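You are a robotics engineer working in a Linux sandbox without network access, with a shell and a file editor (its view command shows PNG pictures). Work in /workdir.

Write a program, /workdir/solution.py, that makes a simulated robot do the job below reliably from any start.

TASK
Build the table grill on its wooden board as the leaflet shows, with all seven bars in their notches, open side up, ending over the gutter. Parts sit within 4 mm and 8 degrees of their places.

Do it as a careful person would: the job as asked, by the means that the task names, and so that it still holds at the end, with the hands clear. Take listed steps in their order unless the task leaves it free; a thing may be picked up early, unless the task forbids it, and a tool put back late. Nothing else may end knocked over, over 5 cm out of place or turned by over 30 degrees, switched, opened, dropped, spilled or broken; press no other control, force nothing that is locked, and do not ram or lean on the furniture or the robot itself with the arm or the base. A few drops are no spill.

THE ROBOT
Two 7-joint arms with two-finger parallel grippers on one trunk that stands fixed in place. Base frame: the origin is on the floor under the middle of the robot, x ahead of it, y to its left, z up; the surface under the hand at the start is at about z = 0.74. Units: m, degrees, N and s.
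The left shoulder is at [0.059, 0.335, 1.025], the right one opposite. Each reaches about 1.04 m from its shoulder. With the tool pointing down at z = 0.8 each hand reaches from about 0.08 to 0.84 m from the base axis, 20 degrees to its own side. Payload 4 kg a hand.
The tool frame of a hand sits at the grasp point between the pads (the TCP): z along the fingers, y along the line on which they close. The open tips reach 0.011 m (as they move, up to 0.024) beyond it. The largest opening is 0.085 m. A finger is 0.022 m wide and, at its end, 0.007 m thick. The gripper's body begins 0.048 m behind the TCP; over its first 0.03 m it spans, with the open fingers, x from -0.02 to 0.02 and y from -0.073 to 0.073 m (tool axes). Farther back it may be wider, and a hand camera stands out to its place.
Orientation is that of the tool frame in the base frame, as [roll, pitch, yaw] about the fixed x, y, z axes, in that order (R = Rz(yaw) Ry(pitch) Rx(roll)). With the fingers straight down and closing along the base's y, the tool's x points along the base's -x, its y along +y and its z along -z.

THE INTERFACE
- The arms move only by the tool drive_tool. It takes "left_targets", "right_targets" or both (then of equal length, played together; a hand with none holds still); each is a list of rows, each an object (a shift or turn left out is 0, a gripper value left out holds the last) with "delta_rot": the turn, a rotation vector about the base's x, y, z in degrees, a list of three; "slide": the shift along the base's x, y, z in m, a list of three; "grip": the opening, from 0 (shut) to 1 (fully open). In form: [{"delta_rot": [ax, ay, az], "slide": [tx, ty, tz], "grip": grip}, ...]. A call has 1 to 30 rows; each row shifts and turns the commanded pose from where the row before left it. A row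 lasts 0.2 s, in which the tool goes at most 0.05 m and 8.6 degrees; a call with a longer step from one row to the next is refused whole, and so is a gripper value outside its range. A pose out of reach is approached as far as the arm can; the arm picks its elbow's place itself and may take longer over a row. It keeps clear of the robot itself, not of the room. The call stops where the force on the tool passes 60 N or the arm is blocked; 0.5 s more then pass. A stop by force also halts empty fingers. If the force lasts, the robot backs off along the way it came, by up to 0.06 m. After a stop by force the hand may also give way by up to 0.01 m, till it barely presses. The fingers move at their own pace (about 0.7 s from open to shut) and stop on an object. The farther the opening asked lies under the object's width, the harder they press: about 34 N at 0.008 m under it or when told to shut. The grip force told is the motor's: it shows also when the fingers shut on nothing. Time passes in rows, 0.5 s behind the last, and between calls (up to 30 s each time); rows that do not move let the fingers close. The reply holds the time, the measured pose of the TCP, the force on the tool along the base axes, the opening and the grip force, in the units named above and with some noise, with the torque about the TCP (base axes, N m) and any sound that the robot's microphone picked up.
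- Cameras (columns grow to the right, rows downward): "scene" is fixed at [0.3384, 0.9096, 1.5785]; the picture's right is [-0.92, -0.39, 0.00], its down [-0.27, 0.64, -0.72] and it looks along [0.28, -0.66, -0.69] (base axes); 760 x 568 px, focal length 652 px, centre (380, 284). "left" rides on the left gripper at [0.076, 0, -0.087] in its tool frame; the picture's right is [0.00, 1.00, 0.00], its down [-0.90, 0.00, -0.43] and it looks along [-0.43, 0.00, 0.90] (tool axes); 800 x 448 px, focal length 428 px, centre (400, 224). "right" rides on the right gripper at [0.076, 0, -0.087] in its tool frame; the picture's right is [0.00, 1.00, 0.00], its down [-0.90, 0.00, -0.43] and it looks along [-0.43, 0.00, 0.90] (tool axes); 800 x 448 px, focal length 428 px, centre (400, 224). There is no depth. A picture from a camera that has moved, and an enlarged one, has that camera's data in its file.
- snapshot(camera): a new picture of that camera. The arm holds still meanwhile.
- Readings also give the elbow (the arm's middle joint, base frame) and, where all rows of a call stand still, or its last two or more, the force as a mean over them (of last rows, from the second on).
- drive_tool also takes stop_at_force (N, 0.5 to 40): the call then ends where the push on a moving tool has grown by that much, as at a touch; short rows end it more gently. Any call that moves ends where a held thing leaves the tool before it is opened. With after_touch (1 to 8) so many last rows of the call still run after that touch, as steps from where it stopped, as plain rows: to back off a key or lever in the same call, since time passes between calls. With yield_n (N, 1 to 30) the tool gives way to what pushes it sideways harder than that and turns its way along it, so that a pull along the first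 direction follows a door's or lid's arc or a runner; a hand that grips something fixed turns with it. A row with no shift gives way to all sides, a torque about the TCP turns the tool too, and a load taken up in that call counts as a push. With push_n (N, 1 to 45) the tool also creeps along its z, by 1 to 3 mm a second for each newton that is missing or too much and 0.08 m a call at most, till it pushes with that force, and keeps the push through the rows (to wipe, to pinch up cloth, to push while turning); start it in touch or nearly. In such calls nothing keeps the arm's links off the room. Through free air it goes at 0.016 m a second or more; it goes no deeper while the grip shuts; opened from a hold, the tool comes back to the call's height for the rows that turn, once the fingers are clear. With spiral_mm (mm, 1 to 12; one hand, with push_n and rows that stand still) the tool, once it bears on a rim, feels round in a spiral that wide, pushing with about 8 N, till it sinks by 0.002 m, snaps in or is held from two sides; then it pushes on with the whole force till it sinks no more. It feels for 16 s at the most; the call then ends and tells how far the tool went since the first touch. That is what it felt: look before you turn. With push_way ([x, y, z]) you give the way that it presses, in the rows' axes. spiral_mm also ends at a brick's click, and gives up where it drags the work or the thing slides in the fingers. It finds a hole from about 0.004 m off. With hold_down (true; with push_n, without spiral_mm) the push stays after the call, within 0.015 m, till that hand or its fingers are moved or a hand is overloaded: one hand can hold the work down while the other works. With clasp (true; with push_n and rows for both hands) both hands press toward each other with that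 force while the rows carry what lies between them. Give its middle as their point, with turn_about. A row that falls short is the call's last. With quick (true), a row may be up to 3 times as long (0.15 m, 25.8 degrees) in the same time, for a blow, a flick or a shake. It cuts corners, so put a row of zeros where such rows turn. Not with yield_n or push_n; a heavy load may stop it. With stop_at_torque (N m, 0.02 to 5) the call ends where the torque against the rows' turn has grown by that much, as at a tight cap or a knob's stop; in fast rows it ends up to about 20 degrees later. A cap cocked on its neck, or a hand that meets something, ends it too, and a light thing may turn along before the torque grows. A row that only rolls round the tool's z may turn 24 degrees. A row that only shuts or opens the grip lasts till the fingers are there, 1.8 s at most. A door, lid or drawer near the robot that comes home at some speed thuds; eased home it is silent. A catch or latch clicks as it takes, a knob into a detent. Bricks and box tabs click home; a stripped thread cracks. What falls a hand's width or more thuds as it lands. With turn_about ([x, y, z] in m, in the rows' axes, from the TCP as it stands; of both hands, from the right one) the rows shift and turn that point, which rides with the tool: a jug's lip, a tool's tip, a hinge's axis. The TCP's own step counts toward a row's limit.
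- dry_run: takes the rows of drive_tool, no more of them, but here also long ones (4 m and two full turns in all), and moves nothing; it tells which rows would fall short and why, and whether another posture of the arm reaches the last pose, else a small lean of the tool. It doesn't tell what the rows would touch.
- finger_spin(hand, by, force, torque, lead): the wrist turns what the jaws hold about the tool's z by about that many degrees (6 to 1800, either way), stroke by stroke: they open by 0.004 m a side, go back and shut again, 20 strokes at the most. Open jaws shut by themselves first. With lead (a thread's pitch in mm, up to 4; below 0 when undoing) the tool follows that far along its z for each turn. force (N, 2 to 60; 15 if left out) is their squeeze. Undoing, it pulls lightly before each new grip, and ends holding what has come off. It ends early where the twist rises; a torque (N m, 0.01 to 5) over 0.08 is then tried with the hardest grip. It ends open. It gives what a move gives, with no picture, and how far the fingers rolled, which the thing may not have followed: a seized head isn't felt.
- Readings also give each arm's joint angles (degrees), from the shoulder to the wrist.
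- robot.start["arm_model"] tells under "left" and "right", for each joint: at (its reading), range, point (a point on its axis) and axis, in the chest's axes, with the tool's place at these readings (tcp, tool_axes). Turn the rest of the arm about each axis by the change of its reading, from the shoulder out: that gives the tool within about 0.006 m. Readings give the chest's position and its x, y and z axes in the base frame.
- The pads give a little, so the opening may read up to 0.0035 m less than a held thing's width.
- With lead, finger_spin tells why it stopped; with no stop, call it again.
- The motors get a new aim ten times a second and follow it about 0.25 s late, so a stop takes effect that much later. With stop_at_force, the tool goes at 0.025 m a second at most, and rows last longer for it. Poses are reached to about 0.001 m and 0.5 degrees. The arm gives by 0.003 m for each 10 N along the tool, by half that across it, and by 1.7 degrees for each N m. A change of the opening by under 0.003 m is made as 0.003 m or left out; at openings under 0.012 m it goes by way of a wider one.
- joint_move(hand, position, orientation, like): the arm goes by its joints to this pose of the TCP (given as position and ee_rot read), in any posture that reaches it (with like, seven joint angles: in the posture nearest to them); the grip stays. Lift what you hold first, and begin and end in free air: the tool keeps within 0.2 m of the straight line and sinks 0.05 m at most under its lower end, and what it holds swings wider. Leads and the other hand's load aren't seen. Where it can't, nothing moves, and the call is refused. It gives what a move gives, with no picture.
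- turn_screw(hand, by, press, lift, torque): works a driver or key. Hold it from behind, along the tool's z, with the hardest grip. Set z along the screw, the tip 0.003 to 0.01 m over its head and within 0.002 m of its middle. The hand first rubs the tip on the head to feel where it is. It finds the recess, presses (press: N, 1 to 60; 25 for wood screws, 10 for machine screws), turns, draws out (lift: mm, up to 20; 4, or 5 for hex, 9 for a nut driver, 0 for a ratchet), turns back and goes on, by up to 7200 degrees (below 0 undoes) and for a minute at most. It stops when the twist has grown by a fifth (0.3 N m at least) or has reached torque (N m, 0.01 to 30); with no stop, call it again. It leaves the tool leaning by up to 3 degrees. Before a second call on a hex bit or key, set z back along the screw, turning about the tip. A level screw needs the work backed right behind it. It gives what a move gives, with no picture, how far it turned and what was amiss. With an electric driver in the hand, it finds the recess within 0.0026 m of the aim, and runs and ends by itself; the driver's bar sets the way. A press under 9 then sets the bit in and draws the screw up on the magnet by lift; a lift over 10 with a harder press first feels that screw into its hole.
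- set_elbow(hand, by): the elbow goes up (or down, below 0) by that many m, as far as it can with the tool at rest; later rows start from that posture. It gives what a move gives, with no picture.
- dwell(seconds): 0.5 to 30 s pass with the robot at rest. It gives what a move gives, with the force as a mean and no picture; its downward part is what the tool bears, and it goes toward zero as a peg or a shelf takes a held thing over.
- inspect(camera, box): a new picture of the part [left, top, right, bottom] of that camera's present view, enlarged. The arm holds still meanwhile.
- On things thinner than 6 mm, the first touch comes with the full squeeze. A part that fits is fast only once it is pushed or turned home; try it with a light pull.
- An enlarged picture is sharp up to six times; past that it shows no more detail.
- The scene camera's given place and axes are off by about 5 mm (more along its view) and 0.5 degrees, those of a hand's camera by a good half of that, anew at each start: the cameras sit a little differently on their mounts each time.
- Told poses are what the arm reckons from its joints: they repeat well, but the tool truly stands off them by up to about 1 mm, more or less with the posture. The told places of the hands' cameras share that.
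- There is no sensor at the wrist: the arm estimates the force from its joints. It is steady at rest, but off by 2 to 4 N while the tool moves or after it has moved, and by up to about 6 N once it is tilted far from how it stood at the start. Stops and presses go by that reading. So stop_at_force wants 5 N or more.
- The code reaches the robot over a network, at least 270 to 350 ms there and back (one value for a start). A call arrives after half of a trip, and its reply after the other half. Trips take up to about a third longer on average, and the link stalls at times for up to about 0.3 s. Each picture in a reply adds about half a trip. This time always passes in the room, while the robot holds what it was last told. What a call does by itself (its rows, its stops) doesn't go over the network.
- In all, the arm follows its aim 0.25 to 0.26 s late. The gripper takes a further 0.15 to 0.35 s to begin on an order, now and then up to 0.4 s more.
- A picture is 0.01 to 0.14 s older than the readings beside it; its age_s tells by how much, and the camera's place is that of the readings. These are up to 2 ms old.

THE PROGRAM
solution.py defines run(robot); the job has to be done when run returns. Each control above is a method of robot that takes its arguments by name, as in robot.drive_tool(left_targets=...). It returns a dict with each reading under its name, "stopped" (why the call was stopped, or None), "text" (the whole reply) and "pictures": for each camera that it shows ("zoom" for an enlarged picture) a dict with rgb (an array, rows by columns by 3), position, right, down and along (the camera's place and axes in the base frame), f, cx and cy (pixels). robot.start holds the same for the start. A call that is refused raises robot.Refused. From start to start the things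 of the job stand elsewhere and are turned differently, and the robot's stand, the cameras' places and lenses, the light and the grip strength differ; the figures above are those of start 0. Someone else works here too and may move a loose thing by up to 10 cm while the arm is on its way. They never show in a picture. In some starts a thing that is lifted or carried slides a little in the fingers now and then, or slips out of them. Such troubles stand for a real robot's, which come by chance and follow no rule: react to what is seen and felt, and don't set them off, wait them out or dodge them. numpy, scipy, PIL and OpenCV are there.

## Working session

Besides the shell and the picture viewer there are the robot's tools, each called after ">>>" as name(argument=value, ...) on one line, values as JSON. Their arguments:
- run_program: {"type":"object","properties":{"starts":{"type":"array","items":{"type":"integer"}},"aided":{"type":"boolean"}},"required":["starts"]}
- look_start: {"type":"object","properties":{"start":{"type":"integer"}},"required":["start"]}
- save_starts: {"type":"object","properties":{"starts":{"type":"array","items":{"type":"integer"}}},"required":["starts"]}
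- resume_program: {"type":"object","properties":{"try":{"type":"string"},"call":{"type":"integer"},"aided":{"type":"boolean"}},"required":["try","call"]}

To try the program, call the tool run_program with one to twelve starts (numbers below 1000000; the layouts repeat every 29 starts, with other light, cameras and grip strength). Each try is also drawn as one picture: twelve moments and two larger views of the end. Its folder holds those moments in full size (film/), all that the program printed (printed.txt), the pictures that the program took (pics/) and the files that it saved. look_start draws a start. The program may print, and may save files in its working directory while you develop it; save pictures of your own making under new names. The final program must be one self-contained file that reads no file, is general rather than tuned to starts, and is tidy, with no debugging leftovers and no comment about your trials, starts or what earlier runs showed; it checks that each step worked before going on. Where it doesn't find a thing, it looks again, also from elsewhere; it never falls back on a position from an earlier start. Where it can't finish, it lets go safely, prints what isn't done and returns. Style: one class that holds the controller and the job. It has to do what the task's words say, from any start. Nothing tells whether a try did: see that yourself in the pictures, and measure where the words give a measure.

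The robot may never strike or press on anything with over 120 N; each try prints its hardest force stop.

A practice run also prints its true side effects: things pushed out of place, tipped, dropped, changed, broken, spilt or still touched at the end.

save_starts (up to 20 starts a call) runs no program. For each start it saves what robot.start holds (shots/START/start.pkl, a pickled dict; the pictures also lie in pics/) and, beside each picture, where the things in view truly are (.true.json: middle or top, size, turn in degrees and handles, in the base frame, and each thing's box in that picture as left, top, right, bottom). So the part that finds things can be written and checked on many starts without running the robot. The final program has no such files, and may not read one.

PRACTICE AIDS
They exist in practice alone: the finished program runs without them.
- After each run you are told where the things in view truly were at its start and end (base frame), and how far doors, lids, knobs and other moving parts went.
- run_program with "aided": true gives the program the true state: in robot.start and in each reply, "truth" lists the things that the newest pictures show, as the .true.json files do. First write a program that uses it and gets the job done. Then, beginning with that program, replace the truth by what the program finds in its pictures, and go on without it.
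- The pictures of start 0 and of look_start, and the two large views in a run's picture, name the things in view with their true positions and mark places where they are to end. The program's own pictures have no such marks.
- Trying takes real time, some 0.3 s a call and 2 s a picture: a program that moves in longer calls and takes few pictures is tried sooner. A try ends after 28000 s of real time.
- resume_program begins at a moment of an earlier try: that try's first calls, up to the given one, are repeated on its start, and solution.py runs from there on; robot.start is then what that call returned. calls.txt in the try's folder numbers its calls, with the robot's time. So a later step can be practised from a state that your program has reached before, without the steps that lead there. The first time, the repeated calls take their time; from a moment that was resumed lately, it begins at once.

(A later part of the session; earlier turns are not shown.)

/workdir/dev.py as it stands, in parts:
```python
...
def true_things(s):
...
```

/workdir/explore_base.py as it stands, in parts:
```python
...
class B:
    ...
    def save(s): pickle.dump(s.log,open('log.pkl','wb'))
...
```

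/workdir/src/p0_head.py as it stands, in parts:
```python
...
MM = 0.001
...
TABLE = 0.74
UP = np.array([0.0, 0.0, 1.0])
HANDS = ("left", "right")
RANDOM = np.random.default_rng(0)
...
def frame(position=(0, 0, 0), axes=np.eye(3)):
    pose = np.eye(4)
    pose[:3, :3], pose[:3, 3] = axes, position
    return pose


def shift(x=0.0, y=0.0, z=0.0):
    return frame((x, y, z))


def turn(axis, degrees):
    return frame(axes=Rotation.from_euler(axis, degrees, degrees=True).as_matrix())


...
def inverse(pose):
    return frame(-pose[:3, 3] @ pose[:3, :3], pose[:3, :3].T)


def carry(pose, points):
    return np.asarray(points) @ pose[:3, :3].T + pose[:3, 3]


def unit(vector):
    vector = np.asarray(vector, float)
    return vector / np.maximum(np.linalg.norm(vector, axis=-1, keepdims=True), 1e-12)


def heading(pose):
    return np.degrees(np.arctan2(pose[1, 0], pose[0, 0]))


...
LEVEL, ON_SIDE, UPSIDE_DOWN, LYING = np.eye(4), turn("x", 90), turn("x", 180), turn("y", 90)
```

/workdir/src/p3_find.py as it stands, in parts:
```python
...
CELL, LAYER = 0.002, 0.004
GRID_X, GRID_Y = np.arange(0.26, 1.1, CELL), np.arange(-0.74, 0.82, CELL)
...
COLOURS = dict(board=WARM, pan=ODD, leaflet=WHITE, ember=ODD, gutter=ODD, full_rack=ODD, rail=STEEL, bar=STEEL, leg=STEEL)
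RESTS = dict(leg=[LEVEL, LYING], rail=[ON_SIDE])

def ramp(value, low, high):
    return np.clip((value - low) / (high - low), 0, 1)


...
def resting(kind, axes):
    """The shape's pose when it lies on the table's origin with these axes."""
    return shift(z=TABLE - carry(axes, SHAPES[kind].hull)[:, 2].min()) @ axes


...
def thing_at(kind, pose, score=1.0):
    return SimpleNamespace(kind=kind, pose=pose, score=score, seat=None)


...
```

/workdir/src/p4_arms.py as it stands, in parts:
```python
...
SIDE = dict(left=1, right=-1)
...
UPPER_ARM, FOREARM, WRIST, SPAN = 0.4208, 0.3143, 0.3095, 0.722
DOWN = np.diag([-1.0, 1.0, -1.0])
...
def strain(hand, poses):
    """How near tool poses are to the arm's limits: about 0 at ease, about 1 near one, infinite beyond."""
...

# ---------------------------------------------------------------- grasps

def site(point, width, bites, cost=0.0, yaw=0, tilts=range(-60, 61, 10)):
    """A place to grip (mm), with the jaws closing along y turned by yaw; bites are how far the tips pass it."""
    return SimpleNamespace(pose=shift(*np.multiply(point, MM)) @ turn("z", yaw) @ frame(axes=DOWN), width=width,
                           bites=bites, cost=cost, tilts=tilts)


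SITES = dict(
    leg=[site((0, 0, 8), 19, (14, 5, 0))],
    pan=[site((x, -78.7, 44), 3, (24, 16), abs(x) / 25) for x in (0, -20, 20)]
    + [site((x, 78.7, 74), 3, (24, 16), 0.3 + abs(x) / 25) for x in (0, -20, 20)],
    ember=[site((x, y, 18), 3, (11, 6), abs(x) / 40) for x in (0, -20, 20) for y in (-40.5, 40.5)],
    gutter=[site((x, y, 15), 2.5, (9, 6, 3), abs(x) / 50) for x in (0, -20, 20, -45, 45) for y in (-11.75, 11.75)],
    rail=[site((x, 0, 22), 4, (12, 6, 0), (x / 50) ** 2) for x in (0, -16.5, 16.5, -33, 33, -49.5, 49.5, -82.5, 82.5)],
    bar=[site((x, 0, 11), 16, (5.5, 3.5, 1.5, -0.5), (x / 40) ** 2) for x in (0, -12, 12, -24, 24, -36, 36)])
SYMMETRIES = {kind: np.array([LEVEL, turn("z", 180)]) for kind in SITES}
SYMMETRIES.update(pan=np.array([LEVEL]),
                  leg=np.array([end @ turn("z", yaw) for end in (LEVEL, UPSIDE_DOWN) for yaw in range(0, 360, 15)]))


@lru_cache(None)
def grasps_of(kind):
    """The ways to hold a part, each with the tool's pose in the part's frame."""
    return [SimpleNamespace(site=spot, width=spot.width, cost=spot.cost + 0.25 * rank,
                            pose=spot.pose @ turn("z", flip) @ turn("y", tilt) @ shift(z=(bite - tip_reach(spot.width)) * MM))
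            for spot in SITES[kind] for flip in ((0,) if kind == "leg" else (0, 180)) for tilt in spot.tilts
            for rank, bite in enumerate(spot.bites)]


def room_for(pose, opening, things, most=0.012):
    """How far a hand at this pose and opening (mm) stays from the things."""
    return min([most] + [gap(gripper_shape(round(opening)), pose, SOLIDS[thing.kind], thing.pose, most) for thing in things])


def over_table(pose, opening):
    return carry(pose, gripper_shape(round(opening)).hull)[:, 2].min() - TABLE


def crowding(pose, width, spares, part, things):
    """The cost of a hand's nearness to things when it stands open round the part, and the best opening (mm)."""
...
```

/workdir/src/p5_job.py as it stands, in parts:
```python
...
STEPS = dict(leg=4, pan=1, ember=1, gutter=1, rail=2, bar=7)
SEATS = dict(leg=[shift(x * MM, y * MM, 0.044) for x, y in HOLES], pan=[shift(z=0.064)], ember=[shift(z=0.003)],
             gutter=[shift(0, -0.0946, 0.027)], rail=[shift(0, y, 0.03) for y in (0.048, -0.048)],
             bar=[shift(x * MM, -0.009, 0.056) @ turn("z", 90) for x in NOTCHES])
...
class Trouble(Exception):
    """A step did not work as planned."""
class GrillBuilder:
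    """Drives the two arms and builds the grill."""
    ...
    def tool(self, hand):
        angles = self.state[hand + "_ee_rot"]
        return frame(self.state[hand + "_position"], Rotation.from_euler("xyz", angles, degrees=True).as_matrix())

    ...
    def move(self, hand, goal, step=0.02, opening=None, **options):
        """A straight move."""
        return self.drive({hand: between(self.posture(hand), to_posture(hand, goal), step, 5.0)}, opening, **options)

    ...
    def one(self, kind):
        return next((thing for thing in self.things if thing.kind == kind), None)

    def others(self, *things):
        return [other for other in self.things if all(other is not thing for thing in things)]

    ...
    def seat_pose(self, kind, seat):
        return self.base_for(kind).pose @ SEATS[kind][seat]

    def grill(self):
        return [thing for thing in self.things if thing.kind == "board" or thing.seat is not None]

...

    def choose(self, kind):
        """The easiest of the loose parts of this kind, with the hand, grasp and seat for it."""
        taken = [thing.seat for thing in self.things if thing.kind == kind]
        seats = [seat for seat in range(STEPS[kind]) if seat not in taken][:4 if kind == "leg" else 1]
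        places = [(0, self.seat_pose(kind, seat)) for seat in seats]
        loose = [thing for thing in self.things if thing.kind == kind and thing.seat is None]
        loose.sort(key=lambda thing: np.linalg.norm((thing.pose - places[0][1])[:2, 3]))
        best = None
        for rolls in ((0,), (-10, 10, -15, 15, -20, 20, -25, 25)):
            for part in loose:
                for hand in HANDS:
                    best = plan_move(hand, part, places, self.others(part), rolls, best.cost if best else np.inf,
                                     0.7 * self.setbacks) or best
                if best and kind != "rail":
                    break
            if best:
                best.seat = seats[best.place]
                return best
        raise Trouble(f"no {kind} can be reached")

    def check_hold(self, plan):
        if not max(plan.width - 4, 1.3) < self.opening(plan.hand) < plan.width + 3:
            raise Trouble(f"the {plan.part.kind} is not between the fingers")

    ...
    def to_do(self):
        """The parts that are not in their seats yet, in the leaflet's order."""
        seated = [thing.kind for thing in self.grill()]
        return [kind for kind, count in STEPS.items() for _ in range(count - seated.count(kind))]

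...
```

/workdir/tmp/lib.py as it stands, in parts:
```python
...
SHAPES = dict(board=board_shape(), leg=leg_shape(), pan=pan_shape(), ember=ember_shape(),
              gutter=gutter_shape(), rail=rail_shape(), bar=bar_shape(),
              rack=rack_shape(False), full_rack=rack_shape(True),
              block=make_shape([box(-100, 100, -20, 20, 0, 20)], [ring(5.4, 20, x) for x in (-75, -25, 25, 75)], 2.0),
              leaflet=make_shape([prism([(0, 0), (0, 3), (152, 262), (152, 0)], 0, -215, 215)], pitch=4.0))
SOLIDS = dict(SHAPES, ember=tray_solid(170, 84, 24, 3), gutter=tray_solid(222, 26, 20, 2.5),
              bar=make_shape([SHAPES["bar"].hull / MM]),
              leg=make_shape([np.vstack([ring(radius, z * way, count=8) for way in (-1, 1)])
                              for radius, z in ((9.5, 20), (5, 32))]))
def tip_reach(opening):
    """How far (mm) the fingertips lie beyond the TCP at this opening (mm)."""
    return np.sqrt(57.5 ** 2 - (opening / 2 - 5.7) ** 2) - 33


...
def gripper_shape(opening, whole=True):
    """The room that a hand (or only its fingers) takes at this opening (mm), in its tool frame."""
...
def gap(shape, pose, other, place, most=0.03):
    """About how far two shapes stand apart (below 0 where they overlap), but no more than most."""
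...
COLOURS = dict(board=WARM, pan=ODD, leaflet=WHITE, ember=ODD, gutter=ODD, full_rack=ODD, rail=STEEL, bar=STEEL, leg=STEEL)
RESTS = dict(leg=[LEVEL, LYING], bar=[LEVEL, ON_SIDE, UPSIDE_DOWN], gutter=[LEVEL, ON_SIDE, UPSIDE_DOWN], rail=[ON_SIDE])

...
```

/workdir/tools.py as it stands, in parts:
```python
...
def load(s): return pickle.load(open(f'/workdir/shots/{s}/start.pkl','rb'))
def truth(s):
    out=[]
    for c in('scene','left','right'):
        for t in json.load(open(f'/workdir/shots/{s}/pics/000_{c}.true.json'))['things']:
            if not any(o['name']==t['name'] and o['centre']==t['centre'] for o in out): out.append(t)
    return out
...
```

View /workdir/runs/013_start11/film.png

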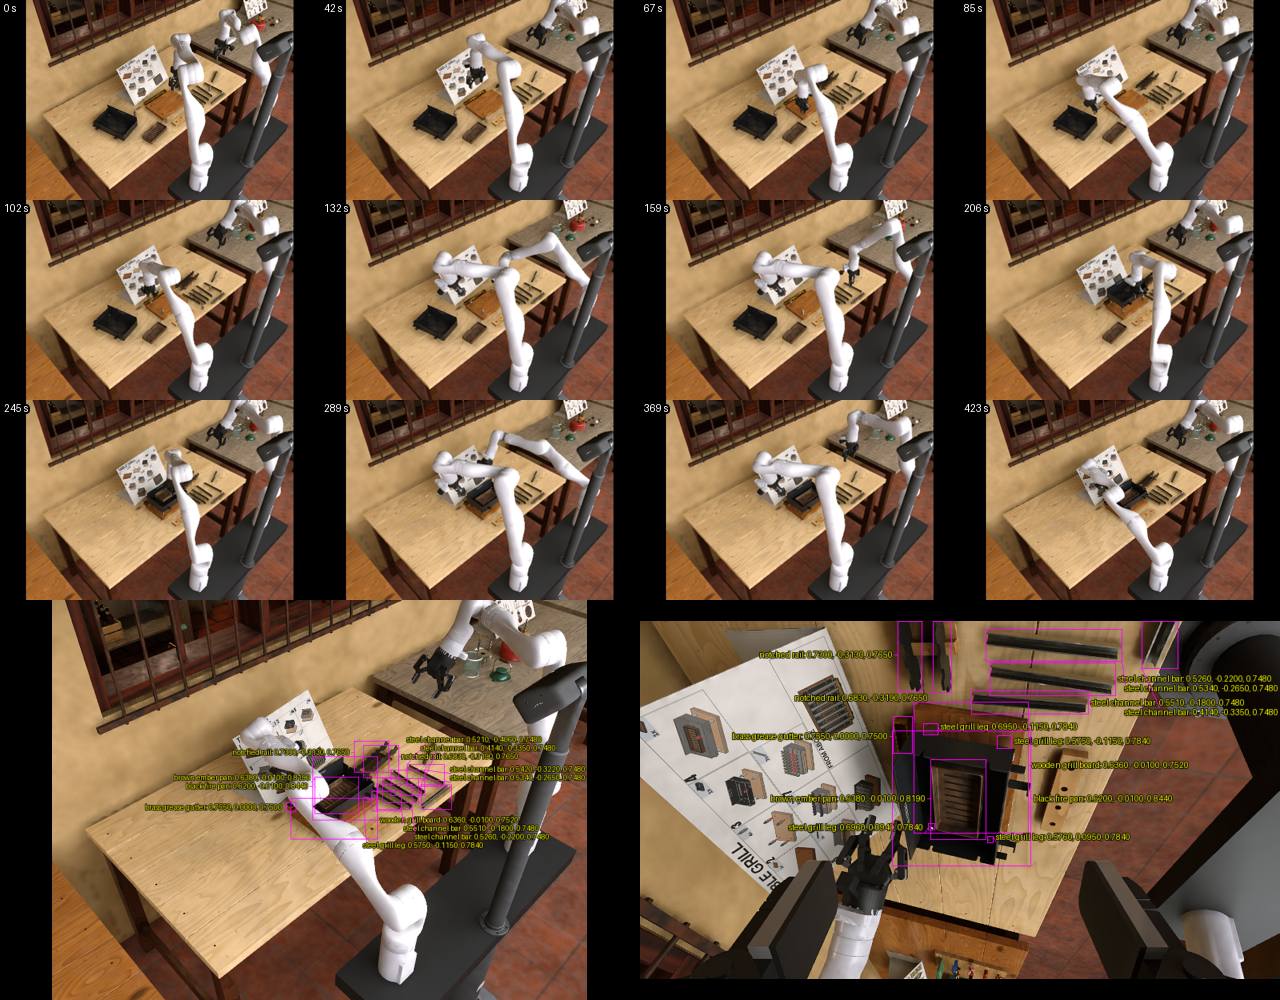

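```bash
cd /workdir
./py - <<'EOF'
import pickle,collections
W=pickle.load(open('runs/013_start1/world.pkl','rb'))
print(collections.Counter(t['name'] for c,ts in W['truths'] for t in ts))
EOF
grep -E "fit#" runs/013_start1/log.txt | sed -E 's/ +/ /g; s/ own.*//; s/\[[^]]*\]//; s/\([-0-9. ]*\|[-0-9. ]*\)//; s/^ ?[0-9.]+ fit//; s/ base//; s/TRUE//; s/ w / /; s/ q / /' | tr '\n' ';' | cut -c1-5200
```

```text
Counter({'steel channel bar': 978, 'steel grill leg': 652, 'notched rail': 326, 'wooden grill board': 163, 'black fire pan': 163, 'brown ember pan': 163, 'brass grease gutter': 163})
#1 leg 0.72 0.66   (-0 0 0 h0);#2 leg held 0.74 0.65 0.85  (-1 0 0 h-0);#3 leg held 0.67 0.61 0.86  (-0 -0 1 h1);#4 leg held 0.60 0.52 0.85  (-0 -1 -0 h-0);#5 leg free 0.70 0.67 0.85  (-0 -1 0 h-0);#6 leg 0.65 0.63   (-1 0 0 h0);#7 leg held 0.76 0.68 0.84  (-1 -0 -1 h-0);#8 leg held 0.71 0.65 0.84  (-0 -0 -0 h1);#9 leg held 0.69 0.64 0.83  (-0 -0 -0 h-0);#10 leg free 0.73 0.66 0.84  (-0 -1 -0 h-0);#11 leg 0.66 0.56   (-0 -1 0 h0);#12 leg held 0.79 0.71 0.84  (-1 -1 -0 h-0);#13 leg held 0.68 0.62 0.83  (1 -0 -0 h-0);#14 leg held 0.63 0.49 0.84  (0 -0 0 h-0);#15 leg free 0.65 0.59 0.84  (-0 0 0 h-0);#16 leg 0.79 0.77   (0 -1 0 h0);#17 leg held 0.68 0.53 0.86  (-0 -0 0 h-0);#18 leg held 0.64 0.51 0.84  (-0 -1 0 h-0);#19 leg held 0.57 0.50 0.86  (0 -1 0 h-0);#20 leg free 0.64 0.57 0.85  (1 -1 -0 h-0);#21 pan 0.08 0.05   (-6 -4 0 h0);#22 pan 0.66 0.59   (-2 0 0 h0);#23 pan held 0.73 0.67 0.73  (-0 -0 -0 h-0);#24 pan held 0.71 0.65 0.76  (-1 -0 0 h1);#25 pan held 0.66 0.59 0.79  (-1 -0 0 h1);#26 pan free 0.67 0.57 0.78  (-1 -1 0 h-0);#27 ember 0.82 0.74   (-1 -0 0 h0);#28 ember held 0.85 0.78 0.70  (-0 -1 0 h1);#29 ember held 0.81 0.70 0.67  (-1 -0 0 h-0);#30 ember held 0.78 0.65 0.67  (-1 -0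 -0 h-1);#31 ember free 0.82 0.75 0.71  (-1 -0 0 h-0);#32 gutter 0.92 0.87   (-0 -0 0 h0);#33 gutter held 0.76 0.66 0.70  (-0 0 1 h0);#34 gutter held 0.74 0.69 0.69  (-1 0 1 h1);#35 gutter held 0.77 0.71 0.67  (-1 -0 1 h-3);#36 gutter free 0.81 0.74 0.69  (-0 0 -0 h-1);#37 rail 0.80 0.59   (0 -0 -0 h0);#38 rail held 0.46 0.29 0.70  (-1 -0 -0 h1);#39 rail held 0.75 0.67 0.71  (-0 1 0 h0);#40 rail held 0.75 0.66 0.72  (0 0 0 h-0);#41 rail free 0.72 0.58 0.72  (1 -1 -1 h-0);#42 rail 0.75 0.44   (0 -1 -0 h0);#43 rail held 0.64 0.40 0.73  (0 -1 0 h0);#44 rail held 0.61 0.39 0.76  (-0 -0 0 h1);#45 rail held 0.58 0.26 0.76  (0 -0 0 h-1);#46 rail free 0.52 0.17 0.76  (-0 -0 -0 h-1);#47 bar 0.86 0.85   (-0 1 0 h0);#48 bar held 0.89 0.84 0.73  (-0 2 0 h-1);#49 bar held 0.83 0.78 0.73  (-0 -1 -0 h1);#50 bar held 0.68 0.58 0.71  (-0 -0 -0 h-0);#51 bar free 0.76 0.62 0.70  (-0 0 -0 h-0);#52 bar 0.84 0.81   (-1 -0 0 h0);#53 bar held 0.89 0.85 0.69  (-0 -1 -0 h1);#54 bar held 0.67 0.59 0.69  (-1 -1 -0 h0);#55 bar held 0.59 0.50 0.70  (-0 0 0 h-0);#56 bar free 0.71 0.58 0.70  (-0 -1 -0 h-0);#57 bar 0.81 0.77   (-0 1 0 h0);#58 bar held 0.74 0.62 0.69  (-1 -0 -0 h-0);#59 bar held 0.64 0.52 0.69  (-1 -0 0 h0);#60 bar held 0.59 0.44 0.69  (-1 -0 -0 h-1);#61 bar free 0.68 0.52 0.69  (-0 -0 0 h-0);#62 bar 0.89 0.89   (-1 0 0 h0);#63 bar held 0.73 0.69 0.72  (-0 -0 0 h-1);#64 bar held 0.56 0.43 0.73  (-0 0 -0 h-0);#65 bar held 0.65 0.61 0.73  (-0 -0 0 h-0);#66 bar free 0.67 0.53 0.72  (-0 -1 1 h-2);#67 bar 0.87 0.86   (-73 -109 0 h0);#68 bar held 0.77 0.72 0.71  (1 32 -44 h-1);#69 bar held 0.67 0.60 0.72  (0 33 -12 h-1);#70 bar held 0.77 0.55 0.71  (-1 33 1 h-1);#71 bar free 0.73 0.49 0.74  (-0 32 0 h-1);#72 bar 0.85 0.84   (-0 0 0 h0);#73 bar held 0.88 0.86 0.74  (0 -0 -0 h1);#74 bar held 0.58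 0.47 0.71  (-0 -1 0 h1);#75 bar held 0.80 0.67 0.74  (0 -0 0 h-0);#76 bar free 0.77 0.42 0.73  (0 -1 1 h-0);#77 bar 0.90 0.90   (0 0 0 h0);#78 bar held 0.90 0.85 0.74  (-0 -1 0 h-0);#79 bar held 0.78 0.74 0.71  (0 -1 0 h1);#80 bar held 0.85 0.80 0.71  (0 -1 -0 h-1);#81 bar free 0.87 0.84 0.71  (-0 -1 -0 h-0);
```

```bash
cd /workdir; python3 - <<'EOF'
p='/workdir/src/p4_arms.py'; s=open(p).read()
i=s.index('# ---------------------------------------------------------------- grasps')
s=s[:i]+'''# ---------------------------------------------------------------- grasps

def site(point, width, bites, cost=0.0, roll=0, tilts=range(-60, 61, 10)):
    """A place to grip (mm) from above, or from a side turned by roll; bites are how far the tips pass it."""
    return SimpleNamespace(pose=shift(*np.multiply(point, MM)) @ turn("x", roll) @ frame(axes=DOWN), width=width,
                           bites=bites, cost=cost, tilts=tilts)


SLIGHT = range(-40, 41, 20)
SITES = dict(
    leg=[site((0, 0, 8), 19, (14, 7)), site((0, 0, 0), 19, (7.5, 5), 0.5, tilts=(-90, 90)),
         site((0, 0, 10), 19, (4, 2, 0.5), 0.5, tilts=(-55, -50, -45, -40, -35, 35, 40, 45, 50, 55))],
    pan=[site((x, y, z), 3, (24, 16), cost + abs(x) / 25) for x in (0, -20, 20) for y, z, cost in ((-78.7, 44, 0), (78.7, 74, 0.3))],
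    ember=[site((x, y, 18), 3, (11, 6), abs(x) / 40) for x in (0, -20, 20) for y in (-40.5, 40.5)],
    gutter=[site((x, y, 15), 2.5, (9, 6, 3), abs(x) / 50) for x in (0, -20, 20, -45, 45) for y in (-11.75, 11.75)]
    + [site((x, 0, 10), width, (bite, 2), abs(x) / 50, roll, SLIGHT) for x in (0, -45, 45)
       for roll, width, bite in ((0, 26, 7), (90, 20, 11), (-90, 20, 11), (180, 26, 7))],
    rail=[site((x, 0, 22), 4, (12, 6, 0), (x / 50) ** 2) for x in (0, -16.5, 16.5, -33, 33, -49.5, 49.5, -82.5, 82.5)]
    + [site((x, 0, 17.5), 35, (0.6,), (x / 50) ** 2, roll, (0,)) for x in (-16.5, 16.5, -49.5, 49.5) for roll in (-90, 90)],
    bar=[site((x, 0, 11), 16, (5.5, 3.5, 1.5, -0.5), (x / 40) ** 2) for x in (0, -12, 12, -24, 24, -36, 36)]
    + [site((x, 0, 8), 16, (6.5, 3.5, 1), (x / 40) ** 2, roll, SLIGHT) for x in (0, -24, 24, -45, 45) for roll in (-90, 90, 180)])
SYMMETRIES = {kind: np.array([LEVEL, turn("z", 180)]) for kind in SITES}
SYMMETRIES.update(pan=np.array([LEVEL]),
                  leg=np.array([end @ turn("z", yaw) for end in (LEVEL, UPSIDE_DOWN) for yaw in range(0, 360, 15)]))
ROLLS = np.array([0, -7, 7, -12, 12, -17, 17, -22, 22, -27, 27])
MEETINGS = np.array([shift(x, y, z) @ turn("zyx", (yaw, lean, roll)) for x in (0.45, 0.58) for y in (0, -0.1, 0.1)
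                     for z in (0.96, 1.04) for yaw in (0, -30, 30) for lean in (0, -25) for roll in (0, -15, 15)])


@lru_cache(None)
def grasps_of(kind):
    """The ways to hold a part: the tool's poses in the part's frame, with their widths and costs.

    A hand may also come with a roll, to which the pads then turn the part; rolls holds these turns.
    """
    ways = [(spot, spot.pose @ turn("z", flip) @ turn("y", tilt) @ shift(z=(bite - tip_reach(spot.width)) * MM), rank)
            for spot in SITES[kind] for flip in ((0,) if kind == "leg" else (0, 180)) for tilt in spot.tilts
            for rank, bite in enumerate(spot.bites)]
    turns = np.array([turn("x", roll) for roll in ROLLS[:dict(leg=1, pan=1, rail=3).get(kind)]])
    pivots = [shift(z=0.008) if kind == "rail" else spot.pose for spot, _, _ in ways]
    return SimpleNamespace(poses=np.array([pose for _, pose, _ in ways]), widths=[spot.width for spot, _, _ in ways],
                           costs=np.array([spot.cost + 0.25 * rank for spot, _, rank in ways]),
                           rolls=np.array([pivot @ turns @ inverse(pivot) for pivot in pivots]))


def room_for(pose, opening, things, most=0.012):
    """How far a hand at this pose and opening (mm) stays from the things."""
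    return min([most] + [gap(gripper_shape(round(opening)), pose, SOLIDS[thing.kind], thing.pose, most) for thing in things])


def lowest(shape, poses):
    return (poses[..., 2, :3] @ shape.hull.T).min(-1) + poses[..., 2, 3]


def crowding(pose, width, spares, part, things):
    """The cost of a hand's nearness to things when it stands open round the part, and the best opening (mm)."""
    best = np.inf, None
    for rank, opening in enumerate(np.add(width, spares)):
        if (0.4 * rank < best[0] and min(lowest(gripper_shape(round(each)), pose) for each in (width, opening)) > TABLE + MM
                and room_for(pose, opening, [part], MM) > 0.5 * MM):
            room = room_for(pose, opening, things)
            cost = 0.4 * rank + 2 * ramp(room, 0.008, 0) ** 2
            if room > 0 and cost < best[0]:
                best = cost, opening
    return best


def options(hand, kind, tools, parts, costs, spares, things):
    """One end of a move. For each grasp it holds a floor under its cost, and finds its easiest tool pose when asked."""
    grasps = grasps_of(kind)
    costs = costs + np.maximum(strain(hand, tools), strain(hand, shift(z=0.02) @ tools)) + grasps.costs[:, None] / 2
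    costs[np.abs(tools[..., 2, 1]) > 0.47] = np.inf
    things = [thing for thing in things if min(np.linalg.norm((parts - thing.pose)[:, :2, 3], axis=1)) < 0.55]

    @lru_cache(None)
    def best(g):
        way = SimpleNamespace(cost=np.inf)
        for k in np.argsort(costs[g]):
            if costs[g, k] >= way.cost:
                break
            extra, opening = crowding(tools[g, k], grasps.widths[g], spares, thing_at(kind, parts[k]), things)
            if costs[g, k] + extra < way.cost:
                way = SimpleNamespace(cost=costs[g, k] + extra, hand=hand, tool=tools[g, k], pose=parts[k], opening=opening,
                                      width=grasps.widths[g], held=inverse(grasps.poses[g]))
        return way

    return SimpleNamespace(hand=hand, floors=costs.min(1), best=best)


def ways_to_take(hand, part, things, whim=0.0):
    """A hand's options to take the part; whim is a random cost, to come upon other ways after a failure."""
    grasps, turns = grasps_of(part.kind), SYMMETRIES[part.kind]
    aligned = (part.pose @ turns[None, :, None] @ grasps.rolls[:, None]).reshape(len(grasps.poses), -1, 4, 4)
    costs = np.tile(0.2 * np.abs(ROLLS[:grasps.rolls.shape[1]]), len(turns)) + whim * RANDOM.random((len(aligned), 1))
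    costs[lowest(SOLIDS[part.kind], aligned) < lowest(SOLIDS[part.kind], part.pose) - 0.002] = np.inf
    return options(hand, part.kind, aligned @ grasps.poses[:, None], np.array([part.pose] * aligned.shape[1]), costs,
                   (20, 13, 8), things)


def ways_to_put(hand, kind, places, things):
    """A hand's options to bring a part to one of the places (cost, pose)."""
    ends = np.array([pose @ symmetry for _, pose in places for symmetry in SYMMETRIES[kind]])
    costs = np.repeat([cost for cost, _ in places], len(SYMMETRIES[kind]))
    return options(hand, kind, ends @ grasps_of(kind).poses[:, None], ends, costs, (12, 7, 4), things)


def plan_carry(takes, puts, bound):
    """The easiest move with one hand, if it costs less than bound."""
    plan, floors = None, takes.floors + puts.floors
    for g in np.argsort(floors):
        if floors[g] >= bound:
            break
        if puts.best(g).cost + takes.floors[g] < bound and puts.best(g).cost + takes.best(g).cost < bound:
            bound = takes.best(g).cost + puts.best(g).cost
            plan = SimpleNamespace(cost=bound, take=takes.best(g), put=puts.best(g), meeting=None)
    return plan


def meeting_for(kind, take, put, things):
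    """The cost and the part's pose at which one hand best gives it to the other."""
    a, b = inverse(take.held), inverse(put.held)
    if gap(gripper_shape(round(take.width + 12)), a, gripper_shape(round(put.width + 24)), b, 0.012) < 0.012:
        return np.inf, None
    across = unit(carry(a, -WRIST * UP) - carry(b, -WRIST * UP)) * SIDE[take.hand]
    ahead = unit(np.cross(a[:3, 2] + b[:3, 2], across))
    poses = MEETINGS @ inverse(frame((a + b)[:3, 3] / 2, np.c_[ahead, across, np.cross(ahead, across)]))
    costs = strain(take.hand, poses @ a) + strain(put.hand, poses @ b) + 3 * poses[:, 2, 3]
    for k in np.argsort(costs)[:20]:
        if (min(room_for(poses[k] @ hold, 50, things, 0.04) for hold in (a, b)) >= 0.04
                and all(gap(SOLIDS[kind], poses[k], SOLIDS[thing.kind], thing.pose, 0.04) >= 0.04 for thing in things)):
            return costs[k], poses[k]
    return np.inf, None


def plan_handover(kind, takes, puts, things, bound):
    """The easiest move in which one hand takes a long part and the other puts it, if it costs less than bound."""
    holds, plan = grasps_of(kind).poses, None
    givers, takers = (np.flatnonzero(np.isfinite(ways.floors)) for ways in (takes, puts))
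    floors = takes.floors[givers, None] + puts.floors[takers] + 3
    for back, least in ((-0.015, 0.045), (0.05, 0.08), (0.11, 0.125), (0.25, 0.2)):
        points = holds[:, :3, 3] - back * holds[:, :3, 2]
        floors[np.linalg.norm(points[givers, None] - points[takers], axis=-1) < least] = np.inf
    tries = 0
    for k in np.argsort(floors, None):
        if floors.flat[k] >= bound or tries == 200:
            break
        put = puts.best(takers[k % len(takers)])
        take = takes.best(givers[k // len(takers)]) if put.cost < bound else put
        if take.cost + put.cost + 3 < bound:
            tries += 1
            cost, meeting = meeting_for(kind, take, put, things)
            if take.cost + put.cost + cost < bound:
                bound = take.cost + put.cost + cost
                plan = SimpleNamespace(cost=bound, take=take, put=put, meeting=meeting)
    return plan


def plan_move(part, puts, things, bound, whim=0.0):
    """The easiest way to bring a part to where puts (each hand's options) lead, if it costs less than bound."""
    takes, plan = [ways_to_take(hand, part, things, whim) for hand in HANDS], None
    for take, put in zip(takes, puts):
        plan = plan_carry(take, put, plan.cost if plan else bound) or plan
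    if part.kind in ("gutter", "rail", "bar"):
        for take, put in zip(takes, puts[::-1]):
            plan = plan_handover(part.kind, take, put, things, plan.cost - 2 if plan else bound) or plan
    if plan:
        plan.part = part
    return plan


def free_spots(part, things, area):
    """Places at which the part could lie on the table with room around it, the nearest first."""
    shape = SOLIDS[part.kind]
    rest = max(RESTS.get(part.kind, [LEVEL]), key=lambda axes: max(
        (part.pose @ symmetry)[2, :3] @ axes[2, :3] for symmetry in SYMMETRIES[part.kind]))
    taken = (~area).astype(np.uint8)
    for thing in things:
        cells = (carry(thing.pose, SOLIDS[thing.kind].hull)[:, 1::-1] - (GRID_Y[0], GRID_X[0])) / CELL
        cv2.fillConvexPoly(taken, cv2.convexHull(np.rint(cells).astype(np.int32)), 1)
    room = CELL * cv2.distanceTransform(1 - taken, cv2.DIST_L2, 3)
    cells = np.argwhere(room[::5, ::5] > 0.025) * 5
    cells = cells[(GRID_X[cells[:, 0]] < 0.76) & (np.abs(GRID_Y[cells[:, 1]]) < 0.66)]
    spots = []
    for yaw in range(0, 360 if rest is ON_SIDE or part.kind == "pan" else 180, 15):
        pose = turn("z", yaw) @ resting(part.kind, rest)
        body = np.unique(np.rint(carry(pose, shape.probes)[:, :2] / (3 * CELL)).astype(int), axis=0) * 3
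        under = (cells[:, None] + body).clip(0, np.subtract(room.shape, 1))
        least = room[under[..., 0], under[..., 1]].min(1)
        for (i, j), margin in zip(cells[least > 0.016], least[least > 0.016]):
            spot = shift(GRID_X[i], GRID_Y[j]) @ pose
            spots.append((np.linalg.norm((spot - part.pose)[:2, 3]) + 8 * max(0.045 - margin, 0) + max(spot[0, 3] - 0.62, 0), spot))
    chosen = []
    for _, spot in sorted(spots, key=lambda entry: entry[0]):
        if all(np.linalg.norm((spot - other)[:2, 3]) + 0.1 * np.linalg.norm((spot - other)[:2, :3]) > 0.1 for other in chosen):
            chosen.append(spot)
            yield spot
'''
open(p,'w').write(s)
p='/workdir/src/p3_find.py'; s=open(p).read()
s=s.replace("RESTS = dict(leg=[LEVEL, LYING], rail=[ON_SIDE])","RESTS = dict(leg=[LEVEL, LYING], bar=[LEVEL, ON_SIDE, UPSIDE_DOWN], gutter=[LEVEL, ON_SIDE, UPSIDE_DOWN], rail=[ON_SIDE])")
open(p,'w').write(s)
p='/workdir/src/p0_head.py'; s=open(p).read()
s=s.replace('def turn(axis, degrees):\n    return frame(axes=Rotation.from_euler(axis, degrees','def turn(axes, degrees):\n    return frame(axes=Rotation.from_euler(axes, degrees')
open(p,'w').write(s)

p='/workdir/src/p5_job.py'; s=open(p).read()
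i=s.index('    def choose(self'); j=s.index('    def check_hold(')
s=s[:i]+'''    def loose(self, kind=None):
        return [thing for thing in self.things if thing.kind in STEPS and thing.seat is None and kind in (None, thing.kind)]

    def next_seat(self, kind):
        """The first free seat for this kind; for the legs the farthest one."""
        seats = set(range(STEPS[kind])) - {thing.seat for thing in self.things if thing.kind == kind}
        return max(seats, key=lambda seat: np.linalg.norm(self.seat_pose(kind, seat)[:2, 3])) if kind == "leg" else min(seats)

    def ways_to_seat(self, kind, pose, things):
        leans = (0, -6, 6) if kind == "rail" else (0,)
        places = [(abs(lean) / 5, pose @ shift(z=0.012) @ turn("x", lean) @ shift(z=-0.012)) for lean in leans]
        return [ways_to_put(hand, kind, places, things) for hand in HANDS]

    def plan_fetch(self, part, puts, later, bound):
        """The easiest way to lay a part on a free spot from which, with the later things built, it goes to its seat."""
        things, best = self.others(part), None
        for spot in itertools.islice(free_spots(part, things + later, self.area), 16):
            onward = plan_move(thing_at(part.kind, spot), puts, things + later, bound)
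            plan = onward and plan_move(part, [ways_to_put(hand, part.kind, [(0, spot)], things) for hand in HANDS], things,
                                        20 if best is None else best.cost + best.onward - onward.cost, 0.7 * self.setbacks)
            if plan:
                best, plan.onward, plan.seat = plan, onward.cost, None
                if onward.cost < 3:
                    break
        return best

    def plan_ahead(self):
        """A way to fetch a part that would be hard to get at once the fire pan stands on its legs."""
        pan = thing_at("pan", self.seat_pose("pan", 0))
        later = [pan, thing_at("gutter", pan.pose @ SEATS["gutter"][0])]
        for part in self.loose("gutter") + self.loose("ember") + self.loose("bar"):
            if part.fetched or gap(SOLIDS[part.kind], part.pose, SOLIDS["board"], self.one("board").pose, 0.2) >= 0.2:
                continue
            part.fetched, built = True, later[:2 if part.kind == "bar" else 1]
            things = self.others(part, self.one("pan"))
            puts = self.ways_to_seat(part.kind, pan.pose @ SEATS[part.kind][STEPS[part.kind] // 2], built)
            hemmed, now = (plan_move(part, puts, things + extra, 20) for extra in (built, []))
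            if now and (not hemmed or hemmed.cost > now.cost + 1):
                plan = self.plan_fetch(part, puts, built, hemmed.cost - 1 if hemmed else 20)
                if plan:
                    return plan
        return None

    def choose(self, kind):
        """How to go on with a part of this kind: which one, with which hands and grasps, to its seat or nearer to it."""
        plan = self.plan_ahead() if kind == "pan" else None
        if plan:
            return plan
        seat = self.next_seat(kind)
        pose = self.seat_pose(kind, seat)
        puts = self.ways_to_seat(kind, pose, self.grill() + self.others(*self.grill(), *self.loose()))
        parts = sorted(self.loose(kind), key=lambda thing: np.linalg.norm((thing.pose - pose)[:2, 3]))
        for part in parts:
            if not plan or plan.cost > 3:
                plan = plan_move(part, puts, self.others(part), plan.cost if plan else 20, 0.7 * self.setbacks) or plan
        if plan:
            plan.seat, plan.symmetry = seat, inverse(pose) @ plan.put.pose
        for part in parts:
            plan = plan or self.plan_fetch(part, puts, [], 20)
        if not plan:
            raise Trouble(f"no {kind} can be found and reached")
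        return plan

'''+s[j:]
open(p,'w').write(s)
p='/workdir/src/p3_find.py'; s=open(p).read()
s=s.replace("score=score, seat=None)","score=score, seat=None, fetched=False)")
open(p,'w').write(s)
EOF
cat > tmp/t5.py <<'EOF'
from dev import *
import sys
NS=SimpleNamespace
def world(s):
    if os.path.exists(f'tmp/things{s}.pkl'):
        T=pickle.load(open(f'tmp/things{s}.pkl','rb')); T=[thing_at(t.kind,t.pose) for t in T if t.score>.1]; r=[t for t in T if t.kind=='full_rack'][0]; r.kind='rack'
        T+=[thing_at('rail',r.pose@shift(0,y,.008)) for y in(.024,-.024)]
    else: T=[thing_at(k,P) for k,P in true_things(s)]
    b=GrillBuilder(NS(start={})); b.things=T; B=b.one('board')
    if B.pose[0,1]<0: B.pose=B.pose@turn('z',180)
    x0=min(carry(t.pose,SHAPES[t.kind].hull)[:,0].min() for t in T)-.02
    b.area=(GRID_X[:,None]>x0)&(np.abs(GRID_Y)<.65); return b
def tag(p):
    d=lambda w:'%s%.0f'%(w.hand[0].upper(),np.degrees(np.arccos(-w.tool[2,2])))+('r%.0f'%np.degrees(np.arcsin(w.tool[2,1])) if abs(w.tool[2,1])>.05 else '')
    return ' %s:%.1f(%s%s%s)'%(p.part.kind[0] if p.seat is not None else 'FETCH'+p.part.kind,p.cost,d(p.take),'=H=' if p.meeting is not None else '>',d(p.put))+(str(p.put.pose[:2,3].round(2))+'%.0f/%.1f'%(heading(p.put.pose),p.onward) if p.seat is None else '')
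def play(b):
    out='';n=0
    while b.to_do() and n<24:
        kind=b.to_do()[0]; n+=1
        if not b.loose(kind): break
        try: p=b.choose(kind)
        except Trouble:
            t=b.loose(kind)[0]; out+=f' {kind}:NONE{t.pose[:2,3].round(2)}h{heading(t.pose):.0f}'; seat=b.next_seat(kind); t.pose=b.seat_pose(kind,seat); t.seat=seat; continue
        out+=tag(p)
        if p.seat is None: p.part.pose=p.put.pose
        else: p.part.pose=b.seat_pose(kind,p.seat); p.part.seat=p.seat
    return out
if __name__=='__main__':
  for s in map(int,sys.argv[1:]):
    b=world(s); B=b.one('board').pose; t0=time.time()
    print(f'{s} board {B[:2,3].round(2)} {heading(B):.0f}:'+play(b),'t %.0f'%(time.time()-t0),flush=True)
EOF
(timeout 550 ./py tmp/t5.py 0 5 11 > tmp/o1.txt 2>&1 &  timeout 550 ./py tmp/t5.py 6 7 > tmp/o2.txt 2>&1; wait); cat tmp/o1.txt tmp/o2.txt
```

```text
0 board [0.64 0.14] -71: l:0.1(L10>L10) l:0.0(L0>L0) l:0.0(R0>R0) l:0.1(L10>L10) p:1.1(L10>L10) e:0.8(L0>L0) g:4.2(R23r12>R20) r:4.9(L30>L31r-6) r:0.9(R10>R10) b:0.1(L10>L10) b:1.8(L0>L0) b:2.3(L0>L0) b:2.9(R10>R10) b:3.1(R10>R10) b:3.1(R10>R10) b:2.3(R10>R10) t 52
5 board [0.63 0.05] -86: l:0.0(L0>L0) l:0.1(R10>R10) l:0.0(L0>L0) leg:NONE[0.51 0.11]h128 p:0.7(L20>L20) e:0.9(L0>L0) g:2.2(L40>L40) r:2.5(R10>R12r6) r:1.7(R7r7>R0) b:0.6(L10>L10) b:2.6(R10>R10) b:2.3(R10>R10) b:2.2(R0>R0) b:1.8(R0>R0) b:1.8(R0>R0) b:1.8(R0>R0) t 26
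11 board [ 0.64 -0.01] -90: l:0.0(R0>R0) l:0.0(L0>L0) l:0.4(R0>R0) l:0.2(R0>R0) FETCHgutter:4.2(L40>L40)[0.71 0.19]0/1.1 FETCHbar:1.1(R0>R0)[ 0.47 -0.1 ]-60/0.3 p:0.9(L0>L0) e:0.9(L0>L0) g:1.1(L0>L0) r:2.3(R0>R6r6) r:0.1(R10>R10) b:0.3(L10>L10) b:2.5(R0>R0) b:2.0(R0>R0) b:1.8(R0>R0) b:2.1(R0>R0) b:1.8(R0>R0) t 72
6 board [0.71 0.05] -89: l:0.1(L10>L10) l:0.2(R20>R20) l:0.0(L0>L0) l:0.1(L10>L10) FETCHgutter:6.5(L26r-17>L20)[0.74 0.25]180/1.2 p:0.1(L10>L10) e:0.8(L0>L0) g:1.2(L0>L0) r:4.5(R30>R31r6) r:2.3(R21r7>R20) b:0.4(L10>L10) b:3.1(L10>L10) b:2.8(R20>R20) b:2.6(R20>R20) b:2.4(R10>R10) b:3.1(R10>R10) b:2.1(R10>R10) t 36
7 board [0.6  0.15] -89: l:0.0(L0>L0) l:0.1(R10>R10) l:0.1(L10>L10) l:0.1(R0>R0) p:0.0(L0>L0) e:0.8(L0>L0) g:2.4(L7r-7>L0) r:3.3(R20>R21r6) r:0.8(R10>R10) b:0.6(L10>L10) b:2.6(L10>L10) b:3.4(R20>R20) b:3.1(R10>R10) b:2.6(R10>R10) b:2.3(R0>R0) b:5.6(R17r17>R0) t 43
```

```bash
cd /workdir; cat > tmp/t12.py <<'EOF'
from t5 import *
for name in ('5','run'):
    if name=='5': b=world(5)
    else:
        W=pickle.load(open('runs/013_start14/world.pkl','rb')); b=GrillBuilder(NS(start={})); b.things=W['things']; b.area=W['area']
        for t in b.things: t.fetched=False
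    leg=[t for t in b.loose('leg') if t.pose[2,3]<.76][0]; print(fmt(leg.pose))
    print([(t.kind,round(1e3*gap(SOLIDS['leg'],leg.pose,SOLIDS[t.kind],t.pose,.1),1)) for t in b.others(leg) if gap(SOLIDS['leg'],leg.pose,SOLIDS[t.kind],t.pose,.1)<.06])
    G=grasps_of('leg')
    for h in HANDS:
        w=ways_to_take(h,leg,b.others(leg)); print(h,[(g,round(w.best(g).cost,1),int(w.best(g).opening)) for g in range(len(G.poses)) if w.best(g).cost<99])
    T=[leg.pose@s@G.poses[g] for g in (26,27,28,29) for s in SYMMETRIES['leg']]; T=[t for t in T if t[2,2]<-.99]
    print([[round(1e3*room_for(t,o,b.others(leg)),1) for o in (27,24)] for t in T[::2]])
    if name=='run': print(play(b)[:200])
EOF
cd tmp; cd ..; PYTHONPATH=tmp ./py tmp/t12.py 2>&1 | cut -c1-700; ./py - <<'EOF'
from tools import *
import json
t=[t for t in truth(5) if 'leg' in t['name'] and t['centre'][2]<.76][0]; x0,y0,x1,y1=t['box']
im=Image.open('shots/5/pics/000_scene.png').crop((x0-50,y0-40,x1+50,y1+40)).resize((600,480),Image.BICUBIC); im.save('tmp/m1.png')
EOF
```

```text
Traceback (most recent call last):
  File "/workdir/tmp/t12.py", line 1, in <module>
    from t5 import *
  File "/workdir/tmp/t5.py", line 1, in <module>
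    from dev import *
  File "/workdir/dev.py", line 2, in <module>
    from tools import *
  File "/workdir/tools.py", line 1, in <module>
    import pickle, json, numpy as np, cv2, glob, os
ModuleNotFoundError: No module named 'cv2'
```

View /workdir/tmp/m1.png

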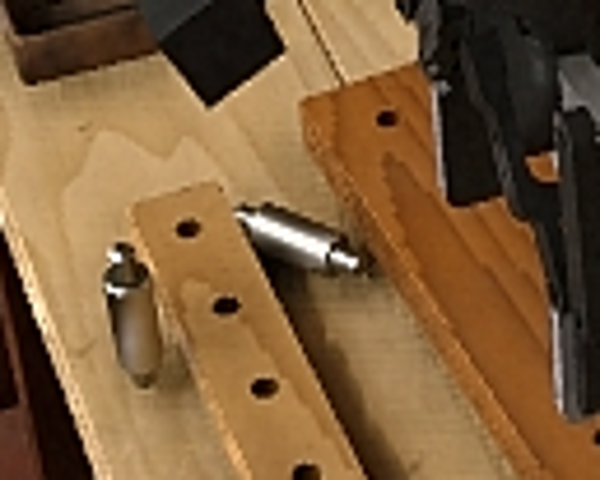

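```bash
cd /workdir; ./py tmp/t12.py 2>&1 | cut -c1-700
```

```text
<sys>:0: UserWarning: Gimbal lock detected. Setting third angle to zero since it is not possible to uniquely determine all angles.
[505.2 108.1 749.5 | -128.13 90.00 0.00]
[('board', np.float64(3.7)), ('block', np.float64(2.9))]
left []
right []
[[np.float64(-3.5), np.float64(-3.0)], [np.float64(-2.4), np.float64(-1.1)], [np.float64(-3.5), np.float64(-2.2)], [np.float64(-2.9), np.float64(-1.6)]]
[489.6 105.3 749.5 | -141.40 90.00 0.00]
[('board', np.float64(4.6)), ('leg', np.float64(33.2)), ('block', np.float64(-0.6))]
left []
right []
[[np.float64(-9.1), np.float64(-8.2)], [np.float64(-9.1), np.float64(-8.2)], [np.float64(-8.4), np.float64(-8.0)], [np.float64(-9.1), np.float64(-8.0)]]
 leg:NONE[0.49 0.11]h141 FETCHbar:0.0(R0>R0)[ 0.72 -0.17]180/0.0 p:0.4(L10>L10) e:0.8(L0>L0) g:2.8(R40>R40) r:2.2(R0>R6r6) r:0.1(R10>R10) b:1.1(R10>R10) b:2.3(R0>R0) b:1.9(R0>R0) b:1.8(R0>R0) b:1.8(R0
```

```bash
cd /workdir; cat > tmp/t12.py <<'EOF'
from t5 import *
W=pickle.load(open('runs/013_start14/world.pkl','rb')); b=GrillBuilder(NS(start={})); b.things=W['things']; b.area=W['area']
leg=[t for t in b.loose('leg') if t.pose[2,3]<.76][0]; G=grasps_of('leg')
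print(fmt(b.one('block').pose),fmt(b.one('board').pose),leg.pose[:3,2])
T=[leg.pose@s@G.poses[26] for s in SYMMETRIES['leg']]; T=[t for t in T if t[2,2]<-.99]
for t in T: print(fmt(t),[(o.kind,round(1e3*room_for(t,27,[o]),1)) for o in b.others(leg) if room_for(t,27,[o])<.012])
EOF
./py tmp/t12.py 2>&1 | cut -c1-300; ls runs/013_start14/pics | tail -8
```

```text
[463.2 -0.2 740.0 | 0.00 0.00 90.44] [611.7 12.5 740.0 | 0.00 0.00 -90.41] [-0.7815  0.6239  0.    ]
[489.6 105.3 766.4 | 180.00 0.00 -38.60] [('board', np.float64(4.9)), ('leg', np.float64(11.0)), ('block', np.float64(-9.1))]
[489.6 105.3 766.4 | 180.00 -0.00 141.40] [('board', np.float64(4.9)), ('leg', np.float64(11.2)), ('block', np.float64(-8.4))]
156_left.json
156_left.png
157_right.json
157_right.png
159_left.json
159_left.png
160_right.json
160_right.png
```

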